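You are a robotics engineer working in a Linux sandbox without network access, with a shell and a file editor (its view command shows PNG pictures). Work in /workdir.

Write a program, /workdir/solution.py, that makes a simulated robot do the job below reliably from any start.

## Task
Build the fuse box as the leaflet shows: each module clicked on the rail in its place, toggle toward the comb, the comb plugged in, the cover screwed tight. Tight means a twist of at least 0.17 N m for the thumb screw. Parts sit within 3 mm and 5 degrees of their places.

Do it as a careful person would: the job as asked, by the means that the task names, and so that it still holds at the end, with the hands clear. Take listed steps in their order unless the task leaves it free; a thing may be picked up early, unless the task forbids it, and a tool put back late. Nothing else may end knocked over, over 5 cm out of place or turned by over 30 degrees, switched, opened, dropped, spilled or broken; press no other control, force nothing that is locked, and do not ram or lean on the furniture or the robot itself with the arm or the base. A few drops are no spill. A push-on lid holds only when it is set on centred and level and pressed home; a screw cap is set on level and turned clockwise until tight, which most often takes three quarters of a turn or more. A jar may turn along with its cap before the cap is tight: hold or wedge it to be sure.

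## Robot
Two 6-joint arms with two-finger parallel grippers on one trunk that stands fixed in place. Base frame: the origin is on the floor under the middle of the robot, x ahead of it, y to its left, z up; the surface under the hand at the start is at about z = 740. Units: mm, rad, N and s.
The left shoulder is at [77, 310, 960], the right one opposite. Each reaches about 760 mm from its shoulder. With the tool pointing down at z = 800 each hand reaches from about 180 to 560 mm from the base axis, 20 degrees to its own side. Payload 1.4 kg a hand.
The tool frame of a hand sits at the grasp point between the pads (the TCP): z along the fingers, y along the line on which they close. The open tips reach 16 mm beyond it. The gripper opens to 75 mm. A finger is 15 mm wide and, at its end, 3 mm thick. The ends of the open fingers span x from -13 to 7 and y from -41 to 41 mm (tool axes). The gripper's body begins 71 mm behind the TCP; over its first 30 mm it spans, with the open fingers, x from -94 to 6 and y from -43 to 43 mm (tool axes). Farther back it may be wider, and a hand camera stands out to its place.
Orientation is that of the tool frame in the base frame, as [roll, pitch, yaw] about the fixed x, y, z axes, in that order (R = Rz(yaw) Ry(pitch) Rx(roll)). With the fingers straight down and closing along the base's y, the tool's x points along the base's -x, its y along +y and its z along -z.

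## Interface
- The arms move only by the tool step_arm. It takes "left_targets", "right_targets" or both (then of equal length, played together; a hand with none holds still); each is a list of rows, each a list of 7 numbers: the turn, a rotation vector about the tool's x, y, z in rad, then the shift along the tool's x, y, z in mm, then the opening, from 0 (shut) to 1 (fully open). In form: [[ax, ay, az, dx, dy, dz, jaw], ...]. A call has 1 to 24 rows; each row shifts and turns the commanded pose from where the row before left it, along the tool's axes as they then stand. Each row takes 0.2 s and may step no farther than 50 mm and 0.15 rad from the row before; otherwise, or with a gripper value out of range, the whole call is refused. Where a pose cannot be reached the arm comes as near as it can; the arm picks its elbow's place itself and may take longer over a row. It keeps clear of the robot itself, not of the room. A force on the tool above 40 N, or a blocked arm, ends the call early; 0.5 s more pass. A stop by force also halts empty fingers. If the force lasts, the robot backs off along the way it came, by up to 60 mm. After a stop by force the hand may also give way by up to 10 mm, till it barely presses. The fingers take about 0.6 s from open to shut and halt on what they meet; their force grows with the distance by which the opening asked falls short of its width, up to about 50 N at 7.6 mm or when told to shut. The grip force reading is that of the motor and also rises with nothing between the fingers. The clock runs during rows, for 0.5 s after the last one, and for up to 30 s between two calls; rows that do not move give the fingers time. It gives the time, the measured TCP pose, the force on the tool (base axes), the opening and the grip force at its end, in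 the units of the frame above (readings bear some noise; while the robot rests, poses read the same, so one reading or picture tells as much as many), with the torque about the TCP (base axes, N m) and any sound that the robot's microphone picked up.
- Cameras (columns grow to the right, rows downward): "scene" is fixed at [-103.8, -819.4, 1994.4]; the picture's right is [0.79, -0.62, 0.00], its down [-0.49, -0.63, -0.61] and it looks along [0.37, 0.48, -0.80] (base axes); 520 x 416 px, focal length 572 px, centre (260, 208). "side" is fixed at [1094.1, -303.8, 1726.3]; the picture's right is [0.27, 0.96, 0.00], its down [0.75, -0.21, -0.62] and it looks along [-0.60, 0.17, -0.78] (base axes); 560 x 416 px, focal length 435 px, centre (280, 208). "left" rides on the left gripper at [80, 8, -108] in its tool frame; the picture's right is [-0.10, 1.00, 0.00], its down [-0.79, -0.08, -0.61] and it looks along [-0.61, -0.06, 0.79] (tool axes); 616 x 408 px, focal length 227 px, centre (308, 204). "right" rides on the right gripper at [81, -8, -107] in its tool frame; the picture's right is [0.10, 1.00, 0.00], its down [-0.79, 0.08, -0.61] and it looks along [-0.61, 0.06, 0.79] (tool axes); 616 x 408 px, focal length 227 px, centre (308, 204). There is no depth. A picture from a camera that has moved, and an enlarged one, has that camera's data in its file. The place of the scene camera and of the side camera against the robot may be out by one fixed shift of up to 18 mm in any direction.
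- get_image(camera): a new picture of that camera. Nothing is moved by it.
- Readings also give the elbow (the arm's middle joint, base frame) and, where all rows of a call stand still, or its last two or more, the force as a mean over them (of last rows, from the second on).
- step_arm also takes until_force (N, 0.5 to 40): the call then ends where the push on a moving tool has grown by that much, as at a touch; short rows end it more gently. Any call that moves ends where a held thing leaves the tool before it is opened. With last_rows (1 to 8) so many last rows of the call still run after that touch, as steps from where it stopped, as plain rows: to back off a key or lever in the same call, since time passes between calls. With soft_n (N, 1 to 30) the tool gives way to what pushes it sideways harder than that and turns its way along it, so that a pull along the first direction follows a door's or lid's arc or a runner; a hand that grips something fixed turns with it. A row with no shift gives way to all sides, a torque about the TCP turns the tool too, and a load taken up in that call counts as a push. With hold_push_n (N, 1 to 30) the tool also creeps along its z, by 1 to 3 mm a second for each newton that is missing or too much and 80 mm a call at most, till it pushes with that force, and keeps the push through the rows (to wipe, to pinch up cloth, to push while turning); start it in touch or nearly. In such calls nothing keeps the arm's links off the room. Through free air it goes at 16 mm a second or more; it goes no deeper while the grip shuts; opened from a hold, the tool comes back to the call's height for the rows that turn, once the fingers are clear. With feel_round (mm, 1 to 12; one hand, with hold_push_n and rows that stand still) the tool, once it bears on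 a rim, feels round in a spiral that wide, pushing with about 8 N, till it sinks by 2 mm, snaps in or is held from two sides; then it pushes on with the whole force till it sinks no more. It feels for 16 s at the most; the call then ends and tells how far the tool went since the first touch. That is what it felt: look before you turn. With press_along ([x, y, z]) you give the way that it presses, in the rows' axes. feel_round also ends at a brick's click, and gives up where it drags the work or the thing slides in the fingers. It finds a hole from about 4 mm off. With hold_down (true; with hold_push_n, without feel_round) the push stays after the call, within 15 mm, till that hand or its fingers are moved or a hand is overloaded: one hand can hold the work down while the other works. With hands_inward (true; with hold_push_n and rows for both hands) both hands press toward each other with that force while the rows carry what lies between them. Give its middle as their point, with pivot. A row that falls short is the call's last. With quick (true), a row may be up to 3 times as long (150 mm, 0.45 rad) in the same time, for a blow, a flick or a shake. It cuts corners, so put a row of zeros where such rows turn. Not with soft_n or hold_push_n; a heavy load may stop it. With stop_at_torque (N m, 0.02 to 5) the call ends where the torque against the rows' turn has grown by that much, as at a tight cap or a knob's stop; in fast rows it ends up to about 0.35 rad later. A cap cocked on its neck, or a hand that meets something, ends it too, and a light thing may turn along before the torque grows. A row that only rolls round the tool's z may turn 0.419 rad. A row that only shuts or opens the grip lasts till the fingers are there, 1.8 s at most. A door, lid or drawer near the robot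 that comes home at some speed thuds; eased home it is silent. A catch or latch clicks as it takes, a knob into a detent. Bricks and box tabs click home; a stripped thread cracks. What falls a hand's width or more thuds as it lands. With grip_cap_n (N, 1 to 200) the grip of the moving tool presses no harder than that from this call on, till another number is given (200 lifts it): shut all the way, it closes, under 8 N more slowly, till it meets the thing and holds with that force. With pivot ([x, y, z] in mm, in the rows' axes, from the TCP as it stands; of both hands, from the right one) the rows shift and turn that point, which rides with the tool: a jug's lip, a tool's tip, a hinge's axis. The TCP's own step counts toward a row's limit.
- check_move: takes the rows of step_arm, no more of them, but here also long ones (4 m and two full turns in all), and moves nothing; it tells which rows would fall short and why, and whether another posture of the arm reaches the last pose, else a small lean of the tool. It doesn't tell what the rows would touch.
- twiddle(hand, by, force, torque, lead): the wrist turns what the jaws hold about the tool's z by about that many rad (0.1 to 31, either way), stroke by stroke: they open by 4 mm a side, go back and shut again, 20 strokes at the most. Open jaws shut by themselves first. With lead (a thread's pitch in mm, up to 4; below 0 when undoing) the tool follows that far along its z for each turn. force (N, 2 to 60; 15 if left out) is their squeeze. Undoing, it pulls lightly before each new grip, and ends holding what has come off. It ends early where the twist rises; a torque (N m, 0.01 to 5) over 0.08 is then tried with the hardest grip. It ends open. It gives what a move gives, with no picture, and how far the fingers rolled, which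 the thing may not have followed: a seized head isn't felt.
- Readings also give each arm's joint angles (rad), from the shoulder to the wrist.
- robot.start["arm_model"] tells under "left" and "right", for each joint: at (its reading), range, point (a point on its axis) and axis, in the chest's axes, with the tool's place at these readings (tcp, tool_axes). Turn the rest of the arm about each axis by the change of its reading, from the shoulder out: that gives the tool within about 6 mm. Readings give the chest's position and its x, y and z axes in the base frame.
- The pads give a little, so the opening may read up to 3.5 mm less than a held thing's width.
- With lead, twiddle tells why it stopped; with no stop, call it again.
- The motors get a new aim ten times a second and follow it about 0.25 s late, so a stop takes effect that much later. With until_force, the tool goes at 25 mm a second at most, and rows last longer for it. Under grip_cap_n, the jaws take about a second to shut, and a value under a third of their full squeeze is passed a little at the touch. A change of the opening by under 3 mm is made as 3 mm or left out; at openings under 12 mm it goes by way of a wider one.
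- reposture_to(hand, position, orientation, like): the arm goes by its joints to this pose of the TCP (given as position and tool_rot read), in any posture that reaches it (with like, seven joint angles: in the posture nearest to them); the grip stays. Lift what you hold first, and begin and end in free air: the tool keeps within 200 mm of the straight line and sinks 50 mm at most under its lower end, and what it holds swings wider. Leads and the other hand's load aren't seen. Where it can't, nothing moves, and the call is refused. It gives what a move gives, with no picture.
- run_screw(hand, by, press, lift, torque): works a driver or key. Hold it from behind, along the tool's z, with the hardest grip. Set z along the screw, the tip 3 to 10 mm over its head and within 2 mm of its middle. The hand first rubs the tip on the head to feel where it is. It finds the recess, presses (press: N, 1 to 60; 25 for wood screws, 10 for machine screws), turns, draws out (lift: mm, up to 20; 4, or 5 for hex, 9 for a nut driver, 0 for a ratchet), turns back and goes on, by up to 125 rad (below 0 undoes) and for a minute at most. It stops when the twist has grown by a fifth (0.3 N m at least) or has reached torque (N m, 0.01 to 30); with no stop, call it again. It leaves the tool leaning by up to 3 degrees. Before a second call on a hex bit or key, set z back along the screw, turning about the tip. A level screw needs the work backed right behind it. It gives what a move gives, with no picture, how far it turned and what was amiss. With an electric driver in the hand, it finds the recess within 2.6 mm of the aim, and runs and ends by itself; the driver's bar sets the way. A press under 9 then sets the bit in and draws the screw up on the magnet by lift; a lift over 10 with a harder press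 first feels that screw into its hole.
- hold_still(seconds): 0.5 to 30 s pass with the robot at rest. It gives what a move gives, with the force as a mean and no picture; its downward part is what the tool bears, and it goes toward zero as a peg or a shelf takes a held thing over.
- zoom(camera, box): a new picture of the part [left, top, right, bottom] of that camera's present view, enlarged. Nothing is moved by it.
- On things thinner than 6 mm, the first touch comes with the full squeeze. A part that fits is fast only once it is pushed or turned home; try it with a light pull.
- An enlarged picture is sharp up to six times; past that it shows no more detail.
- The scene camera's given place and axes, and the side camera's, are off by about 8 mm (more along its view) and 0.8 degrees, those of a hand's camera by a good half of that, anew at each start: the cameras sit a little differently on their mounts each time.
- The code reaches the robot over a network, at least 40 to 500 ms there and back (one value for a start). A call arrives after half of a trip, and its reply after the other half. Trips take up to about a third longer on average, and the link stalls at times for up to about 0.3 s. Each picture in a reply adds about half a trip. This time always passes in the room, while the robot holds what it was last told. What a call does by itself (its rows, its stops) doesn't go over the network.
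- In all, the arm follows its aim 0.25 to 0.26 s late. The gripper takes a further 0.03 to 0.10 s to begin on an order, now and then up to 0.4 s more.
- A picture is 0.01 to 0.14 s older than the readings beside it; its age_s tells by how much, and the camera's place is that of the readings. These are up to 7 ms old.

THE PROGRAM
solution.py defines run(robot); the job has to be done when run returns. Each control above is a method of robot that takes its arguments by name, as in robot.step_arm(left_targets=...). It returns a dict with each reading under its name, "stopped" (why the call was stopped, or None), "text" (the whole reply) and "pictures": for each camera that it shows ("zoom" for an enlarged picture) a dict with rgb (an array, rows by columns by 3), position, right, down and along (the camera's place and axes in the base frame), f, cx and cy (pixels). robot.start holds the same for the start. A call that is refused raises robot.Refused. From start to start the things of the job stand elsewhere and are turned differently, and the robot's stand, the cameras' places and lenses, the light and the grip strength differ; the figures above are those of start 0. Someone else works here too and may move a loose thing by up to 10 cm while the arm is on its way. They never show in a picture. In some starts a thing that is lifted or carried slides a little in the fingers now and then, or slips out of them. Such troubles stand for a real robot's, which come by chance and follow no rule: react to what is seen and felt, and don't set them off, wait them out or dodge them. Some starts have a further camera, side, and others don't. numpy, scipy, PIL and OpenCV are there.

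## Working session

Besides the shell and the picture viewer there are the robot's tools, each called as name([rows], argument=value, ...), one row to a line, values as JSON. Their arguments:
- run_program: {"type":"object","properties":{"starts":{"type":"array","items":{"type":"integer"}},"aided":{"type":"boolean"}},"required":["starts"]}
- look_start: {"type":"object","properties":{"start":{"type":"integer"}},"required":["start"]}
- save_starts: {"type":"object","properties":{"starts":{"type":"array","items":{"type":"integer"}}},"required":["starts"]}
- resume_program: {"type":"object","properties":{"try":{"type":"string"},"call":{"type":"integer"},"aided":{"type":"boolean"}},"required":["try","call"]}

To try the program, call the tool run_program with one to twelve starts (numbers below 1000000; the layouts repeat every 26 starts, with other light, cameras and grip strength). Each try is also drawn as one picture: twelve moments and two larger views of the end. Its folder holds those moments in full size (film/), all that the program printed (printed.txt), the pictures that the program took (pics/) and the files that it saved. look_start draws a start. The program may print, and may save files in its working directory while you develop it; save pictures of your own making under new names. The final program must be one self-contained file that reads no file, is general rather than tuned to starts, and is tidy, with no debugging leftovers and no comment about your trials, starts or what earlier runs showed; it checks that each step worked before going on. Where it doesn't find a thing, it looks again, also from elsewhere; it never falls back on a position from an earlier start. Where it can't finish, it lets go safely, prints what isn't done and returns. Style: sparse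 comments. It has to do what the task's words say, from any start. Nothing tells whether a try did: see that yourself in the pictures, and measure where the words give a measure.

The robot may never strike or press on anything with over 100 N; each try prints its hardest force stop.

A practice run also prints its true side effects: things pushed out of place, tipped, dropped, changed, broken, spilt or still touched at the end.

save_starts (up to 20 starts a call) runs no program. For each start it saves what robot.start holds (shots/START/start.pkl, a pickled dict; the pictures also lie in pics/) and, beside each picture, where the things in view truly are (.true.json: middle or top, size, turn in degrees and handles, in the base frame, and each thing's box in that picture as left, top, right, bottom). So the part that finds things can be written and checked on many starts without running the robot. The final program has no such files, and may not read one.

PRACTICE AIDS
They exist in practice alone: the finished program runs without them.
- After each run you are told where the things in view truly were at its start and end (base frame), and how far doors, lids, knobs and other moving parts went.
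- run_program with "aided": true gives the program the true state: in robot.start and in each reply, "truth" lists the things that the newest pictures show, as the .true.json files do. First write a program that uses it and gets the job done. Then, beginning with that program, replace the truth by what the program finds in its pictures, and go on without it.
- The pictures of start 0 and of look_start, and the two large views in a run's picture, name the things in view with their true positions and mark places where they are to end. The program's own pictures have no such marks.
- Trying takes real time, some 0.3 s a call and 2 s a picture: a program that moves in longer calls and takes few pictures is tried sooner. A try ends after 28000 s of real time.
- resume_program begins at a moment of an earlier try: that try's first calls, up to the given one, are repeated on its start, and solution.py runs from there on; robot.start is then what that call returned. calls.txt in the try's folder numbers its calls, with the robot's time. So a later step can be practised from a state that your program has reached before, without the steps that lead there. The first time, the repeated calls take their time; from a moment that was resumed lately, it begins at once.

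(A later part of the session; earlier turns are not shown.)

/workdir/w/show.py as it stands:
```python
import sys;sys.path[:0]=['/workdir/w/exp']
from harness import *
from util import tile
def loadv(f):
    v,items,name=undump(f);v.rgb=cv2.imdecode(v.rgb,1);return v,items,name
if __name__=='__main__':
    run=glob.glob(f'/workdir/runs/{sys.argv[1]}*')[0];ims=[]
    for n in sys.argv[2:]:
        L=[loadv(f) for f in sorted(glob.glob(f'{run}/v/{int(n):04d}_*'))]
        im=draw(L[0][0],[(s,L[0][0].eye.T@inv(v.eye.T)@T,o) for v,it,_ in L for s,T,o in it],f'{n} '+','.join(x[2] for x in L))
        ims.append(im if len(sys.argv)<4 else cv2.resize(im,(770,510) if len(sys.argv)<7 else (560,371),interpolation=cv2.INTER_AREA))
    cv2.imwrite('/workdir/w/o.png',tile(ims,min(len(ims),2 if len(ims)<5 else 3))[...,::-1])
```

```bash
cd /workdir/runs; cat $(ls -d 0*|tail -1)/log.txt | cut -c1-150
```

```text
[1026] resume gap left 5.62 14.3
[1027] resume gap right 0.69 23.3
[1033] box right 0.43 off [-1.9  0.3 -0.5] [-1.8 18.5  3. ] surprise 1.3
[1039] 0 8 23.7 11.3 [-1.56  1.32 -1.03] [7.  0.1 0.1] M 0.1 [ 12. -28.  14. -10.   2. -32.]
[1048] 1 8 23.9 6.5 [-1.78  1.71 -0.6 ] [ 5.7  0.8 -0.5] M 0.14 [  8. -25.  13.  -6.  -3. -33.]
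[1056] 2 8 24.1 6.2 [-1.47  1.46 -0.36] [6.4 1.7 0.2] M 0.16 [  8. -21.  12.  -7.  -3. -33.]
[1063] 3 8 24.4 5.7 [-1.95  2.05 -1.38] [ 6.   2.2 -0.7] M 0.16 [  5. -28.  15.  -9.   2. -27.]
[1071] 4 8 24.1 10.6 [-1.84  2.26 -0.51] [5.9 0.4 0.4] M 0.13 [  3. -27.  14. -10.   1. -27.]
[1078] 5 8 24.1 10.7 [-1.93  1.56 -1.2 ] [ 5.6  2.4 -0.1] M 0.13 [  4. -23.   7.  -3.   2. -21.]
[1086] 6 8 24.1 10.6 [-1.83  1.42 -1.54] [7.  1.4 0.3] M 0.14 [  3. -24.   4.   4.  -1. -24.]
[1093] 7 8 23.9 10.0 [-1.84  1.45 -1.2 ] [ 5.1  0.8 -0.5] M 0.12 [  5. -27.  12.  -5.  -2. -25.]
[1100] 8 8 23.9 4.1 [-1.82  2.07 -1.82] [ 7.2  1.2 -1. ] M 0.14 [  3. -32.  15.  -9.  -3. -24.]
[1108] 9 8 23.5 9.8 [-1.77  0.81 -2.44] [ 6.8  1.2 -1.1] M 0.11 [  5. -29.  12.  -1.   3. -26.]
[1111] [([341.0, -117.0, 833.0], 0, 119.0)] [([344.0, -7.0, 785.0], 0, -91.0)]
[1116] 10 8 23.9 6.5 [ 0.23 -0.1  -0.54] [-6.5 -4.4 -0.5] M 0.17 [-14.  15. -17.   6.  -4. -20.]
[1117] 10 8 24.4 8.8 [-1.56 -0.96 -1.64] [ 5.8  4.2 -0.4] M 0.25 [-16. -23.   6.  -6.  -8. -33.]
[1118] 10 8 23.9 7.3 [-2.15  1.93 -1.44] [ 6.9  1.8 -1.9] M 0.2 [  2. -21.   4.   4.  -1. -31.]
[1121] [([341.0, -117.0, 833.0], 0, 29.0)] [([344.0, -7.0, 785.0], 0, -91.0)]
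[1126] 11 8 23.9 6.3 [ 0.1  -0.13 -0.28] [-7.2 -4.3 -2.5] M 0.16 [-15.  17. -21.  10.  -3. -28.]
[1127] 11 8 24.1 7.3 [-2.75 -0.9  -1.44] [6.3 5.  0.2] M 0.27 [-17. -24.   5.  -5.  -6. -33.]
[1128] 11 8 24.4 8.5 [-2.45  3.3  -1.16] [ 7.   2.1 -1.6] M 0.21 [ -2. -18.  -2.  15.  -3. -27.]
[1131] [([342.0, -117.0, 833.0], 0, 20.0)] [([344.0, -7.0, 785.0], 0, -91.0)]
[1136] 12 12 23.7 11.0 [ 0.45 -1.33 -0.68] [-6.5 -3.7 -0.9] M 0.18 [-11.  15. -20.   8.  -7. -37.]
[1137] 12 12 23.9 11.8 [-2.32 -0.7  -1.6 ] [ 6.7  4.8 -1.1] M 0.29 [-18. -21.   2.   2. -16. -37.]
[1138] 12 12 24.1 12.7 [-2.69  2.44 -1.77] [ 6.9  1.7 -2.2] M 0.32 [ -3. -22.   2.  13.   0. -42.]
[1141] [([342.0, -117.0, 833.0], 0, 16.0)] [([344.0, -7.0, 785.0], 0, -91.0)]
[1146] 13 16 24.1 14.8 [ 1.6   2.31 -0.45] [-5.9 -5.3 -1.2] M 0.31 [-20.  16. -22.  18.  -8. -42.]
[1147] 13 16 23.5 12.7 [ 4.61 -0.66 -1.22] [7.9 4.5 0. ] M 0.21 [-14. -22.   7.  13.  -9. -32.]
[1148] 13 16 23.7 16.6 [-2.03  1.06 -1.36] [ 7.6  0.9 -1.8] M 0.51 [  1. -20.  -0.  11.  13. -59.]
[1151] [([341.0, -117.0, 833.0], 0, 7.0)] [([344.0, -7.0, 785.0], 0, -91.0)]
[1158] 14 22 23.7 19.8 [1.33 2.19 0.35] [-5.  -3.6  0.4] M 0.5 [ -28.   17.  -20.    9.    6. -109.]
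[1159] 14 22 24.1 20.5 [ 1.97 -0.36  0.66] [7.8 5.3 0.8] M 0.54 [ -28.  -36.   30.  -17.   -7. -101.]
[1160] 14 22 23.5 18.6 [-2.1   2.12 -0.5 ] [8.3 2.2 0. ] M 0.28 [ -9. -35.  26. -15.  24. -93.]
[1163] [([342.0, -117.0, 833.0], 0, 1.0)] [([344.0, -7.0, 785.0], 0, -91.0)]
[1170] 15 28 23.9 27.9 [ 0.2  -0.03  0.25] [-6.4 -4.6  0.9] M 0.64 [ -33.   19.  -21.   -1.   -6. -111.]
[1171] 15 28 23.5 26.0 [-0.35 -0.31  0.46] [ 5.7  2.6 -0.3] M 0.38 [-25. -34.  25. -26.  19. -90.]
[1172] 15 28 23.7 26.8 [-1.26 -0.06 -0.85] [ 7.7  1.  -1.6] M 0.75 [ -12.  -34.   29.  -19.   16. -131.]
[1175] [([342.0, -117.0, 833.0], 0, -19.0)] [([344.0, -7.0, 785.0], 0, -91.0)]
[1182] 16 36 23.1 28.1 [ 0.84  3.02 -0.02] [-7.4 -5.3 -0.4] M 0.59 [ -42.    6.   -6.  -21.   12. -175.]
[1183] STOP right stopped in row 14 (right hand): the held thing left the tool; the commanded pose is now the measured one
[1184] 16 36 0.0 38.6 [16.4   4.88 -0.87] [ 0.8 -0.2 -0.2] M 0.02 [-0. -0.  0.  1.  0.  0.]
[1185] 16 36 0.0 38.7 [11.65  2.19  0.94] [ 7.8  2.2 -0.9] M 0.09 [ 11. -25.  17.  15.  22. -21.]
[1188] [([325.0, -120.0, 833.0], 0, -32.0)] [([334.0, -10.0, 785.0], 0, -95.0)]
[1195] 17 48 0.0 38.3 [-4.03 -2.68 -1.59] [-6.4 -5.2 -1.1] M 0.11 [ -8.  22. -18.  10.   7. -21.]
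[1196] 17 48 0.0 38.5 [ 2.   -2.8  -1.48] [6.4 4.7 0. ] M 0.1 [-10. -26.  19. -19.  -9. -23.]
[1197] 17 48 0.0 39.1 [-3.69  8.45 -1.93] [ 7.   1.8 -0.2] M 0.08 [  3. -24.  11.  -2.  10. -21.]
[1200] [([342.0, -137.0, 833.0], 0, -2.0)] [([297.0, -37.0, 785.0], 0, -66.0)]
[1201] heard: pop
[1204] 18 48 0.0 36.0 [ 8.81  4.17 -0.74] [-4.7 -4.2 -0.3] M 0.09 [ -4.  19.  -1.  47.   5. -35.]
[1205] 18 48 0.0 35.8 [10.71 -2.62 -1.4 ] [7.  3.3 0.1] M 0.07 [ -6. -19.  19.  21.   3. -19.]
[1206] 18 48 0.0 35.7 [ 4.02 -6.   -1.92] [ 8.9 -1.8 -0.5] M 0.07 [ 24. -23.  21. -10.  58. -20.]
[1209] [([408.0, -94.0, 833.0], 0, 27.0)] [([321.0, -27.0, 785.0], 0, -37.0)]
[1209] == STATE end t 1866.1 cpu 2.69 wall 848.56
```

```bash
cd /workdir/w; python3 show.py 040_start0 1033
```

```text
(no output)
```

View /workdir/w/o.png

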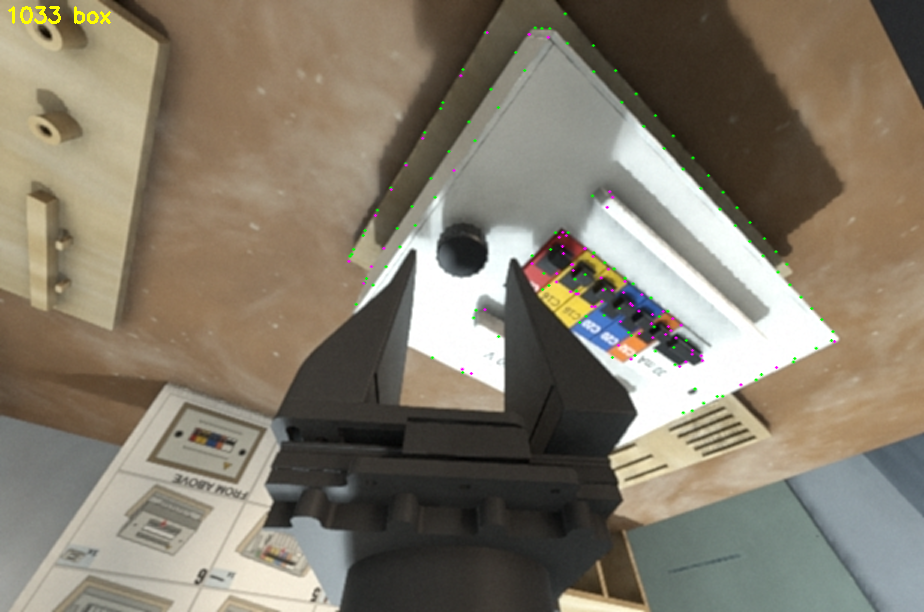

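```bash
cd /workdir/runs; grep -l -i "left the too\|slipped" */log.txt */printed.txt 2>/dev/null | tr '\n' ' '; echo; for r in 031_start1 031_start13; do grep -B3 -A6 -m2 "left the too" $r/log.txt | cut -c1-130; echo; done; grep -h "^\S* held" 031_start{0,1,13}/log.txt | awk '{n=split($0,a,/[][]/); split(a[4],b," "); if (b[1]^2+b[3]^2>9) print}' | cut -c1-100 | head -20
```

```text
030_start0/log.txt 031_start1/log.txt 031_start13/log.txt 040_start0/log.txt 029_start2/printed.txt 030_start0/printed.txt 031_start1/printed.txt 031_start13/printed.txt 040_start0/printed.txt 
[963] closed cover 5.5 of 6.2
[966] held cover 0.38 0.54 [-0.3  0.  -1.1  0.2  0.5  0.1]
[966] chain cover ['right 6.2 fit']
[967] STOP right stopped in row 8 (right hand): the held thing left the tool; the commanded pose is now the measured one
[968] TROUBLE Trying again: the cover slipped out of the fingers.
[968] == STATE trouble t 1321.3 cpu 96.58 wall 1463.21
[978] box left 0.48 off [ 3.   0.6 -1.1] [-2.9 10.2  2.5] surprise 1.8
[987] detect cover 0.47 1
[987] chain cover ['right 6.2 fit']
[990] around cover board 0.48 213 0.14 [ 2.  -1.  -2.7]

[519] track blue breaker 0.6 [-0.6  1.2  0.9] z 752.3
[524] at grasp [ 0.6  0.6  0.6 -0.  -0.1  0. ]
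[525] closed blue breaker 44.6 of 44.8
[526] STOP left stopped in row 5 (left hand): the held thing left the tool; the commanded pose is now the measured one
[527] TROUBLE Trying again: the blue breaker slipped out of the fingers.
[527] == STATE trouble t 914.1 cpu 69.05 wall 983.71
[536] box left 0.39 off [ 1.8 -0.2 -0.7] [-3.1  1.   1.2] surprise 0.8
[543] detect blue breaker 0.0 0
[550] detect blue breaker 0.0 0
[558] detect blue breaker 0.0 0

[374] held orange breaker 0.14 0.55 [-1.4  0.1  5.2 -0.1 -1.6  0. ]
[500] held blue breaker 0.19 0.55 [-1.7 -0.1  3.8  0.1 -1.8  0.1]
[906] held comb 0.24 0.31 [-4.6 -0.2  4.3 -0.1 -7.5 -0.5]
[936] held cover 0.2 0.65 [-0.4 -0.1  4.   0.1 -0.2  0.1]
[385] held orange breaker 0.09 0.53 [-2.2 -0.2  6.   0.1 -1.   0.3]
[752] held red breaker 0.12 0.5 [-2.7 -0.1  2.5 -0.  -2.7 -0.2]
[875] held comb 0.29 0.6 [-2.3  1.6  6.6 -4.6 -2.   0.2]
[1003] held cover 0.14 0.51 [ 0.2 -0.  -4.3  0.4 -1.6 -0.1]
[1007] held cover 0.17 0.59 [-0.  -0.1  4.6 -0.2 -0.1  0.3]
[1044] held cover 0.16 0.6 [-0.6 -0.5  4.9  0.4 -0.5  0. ]
[1120] held cover 0.2 0.55 [-0.1 -1.4  7.7  1.3 -0.3  0. ]
[277] held green bar 0.18 0.62 [-1.3  0.   6.4 -0.1 -1.1  0.2]
```

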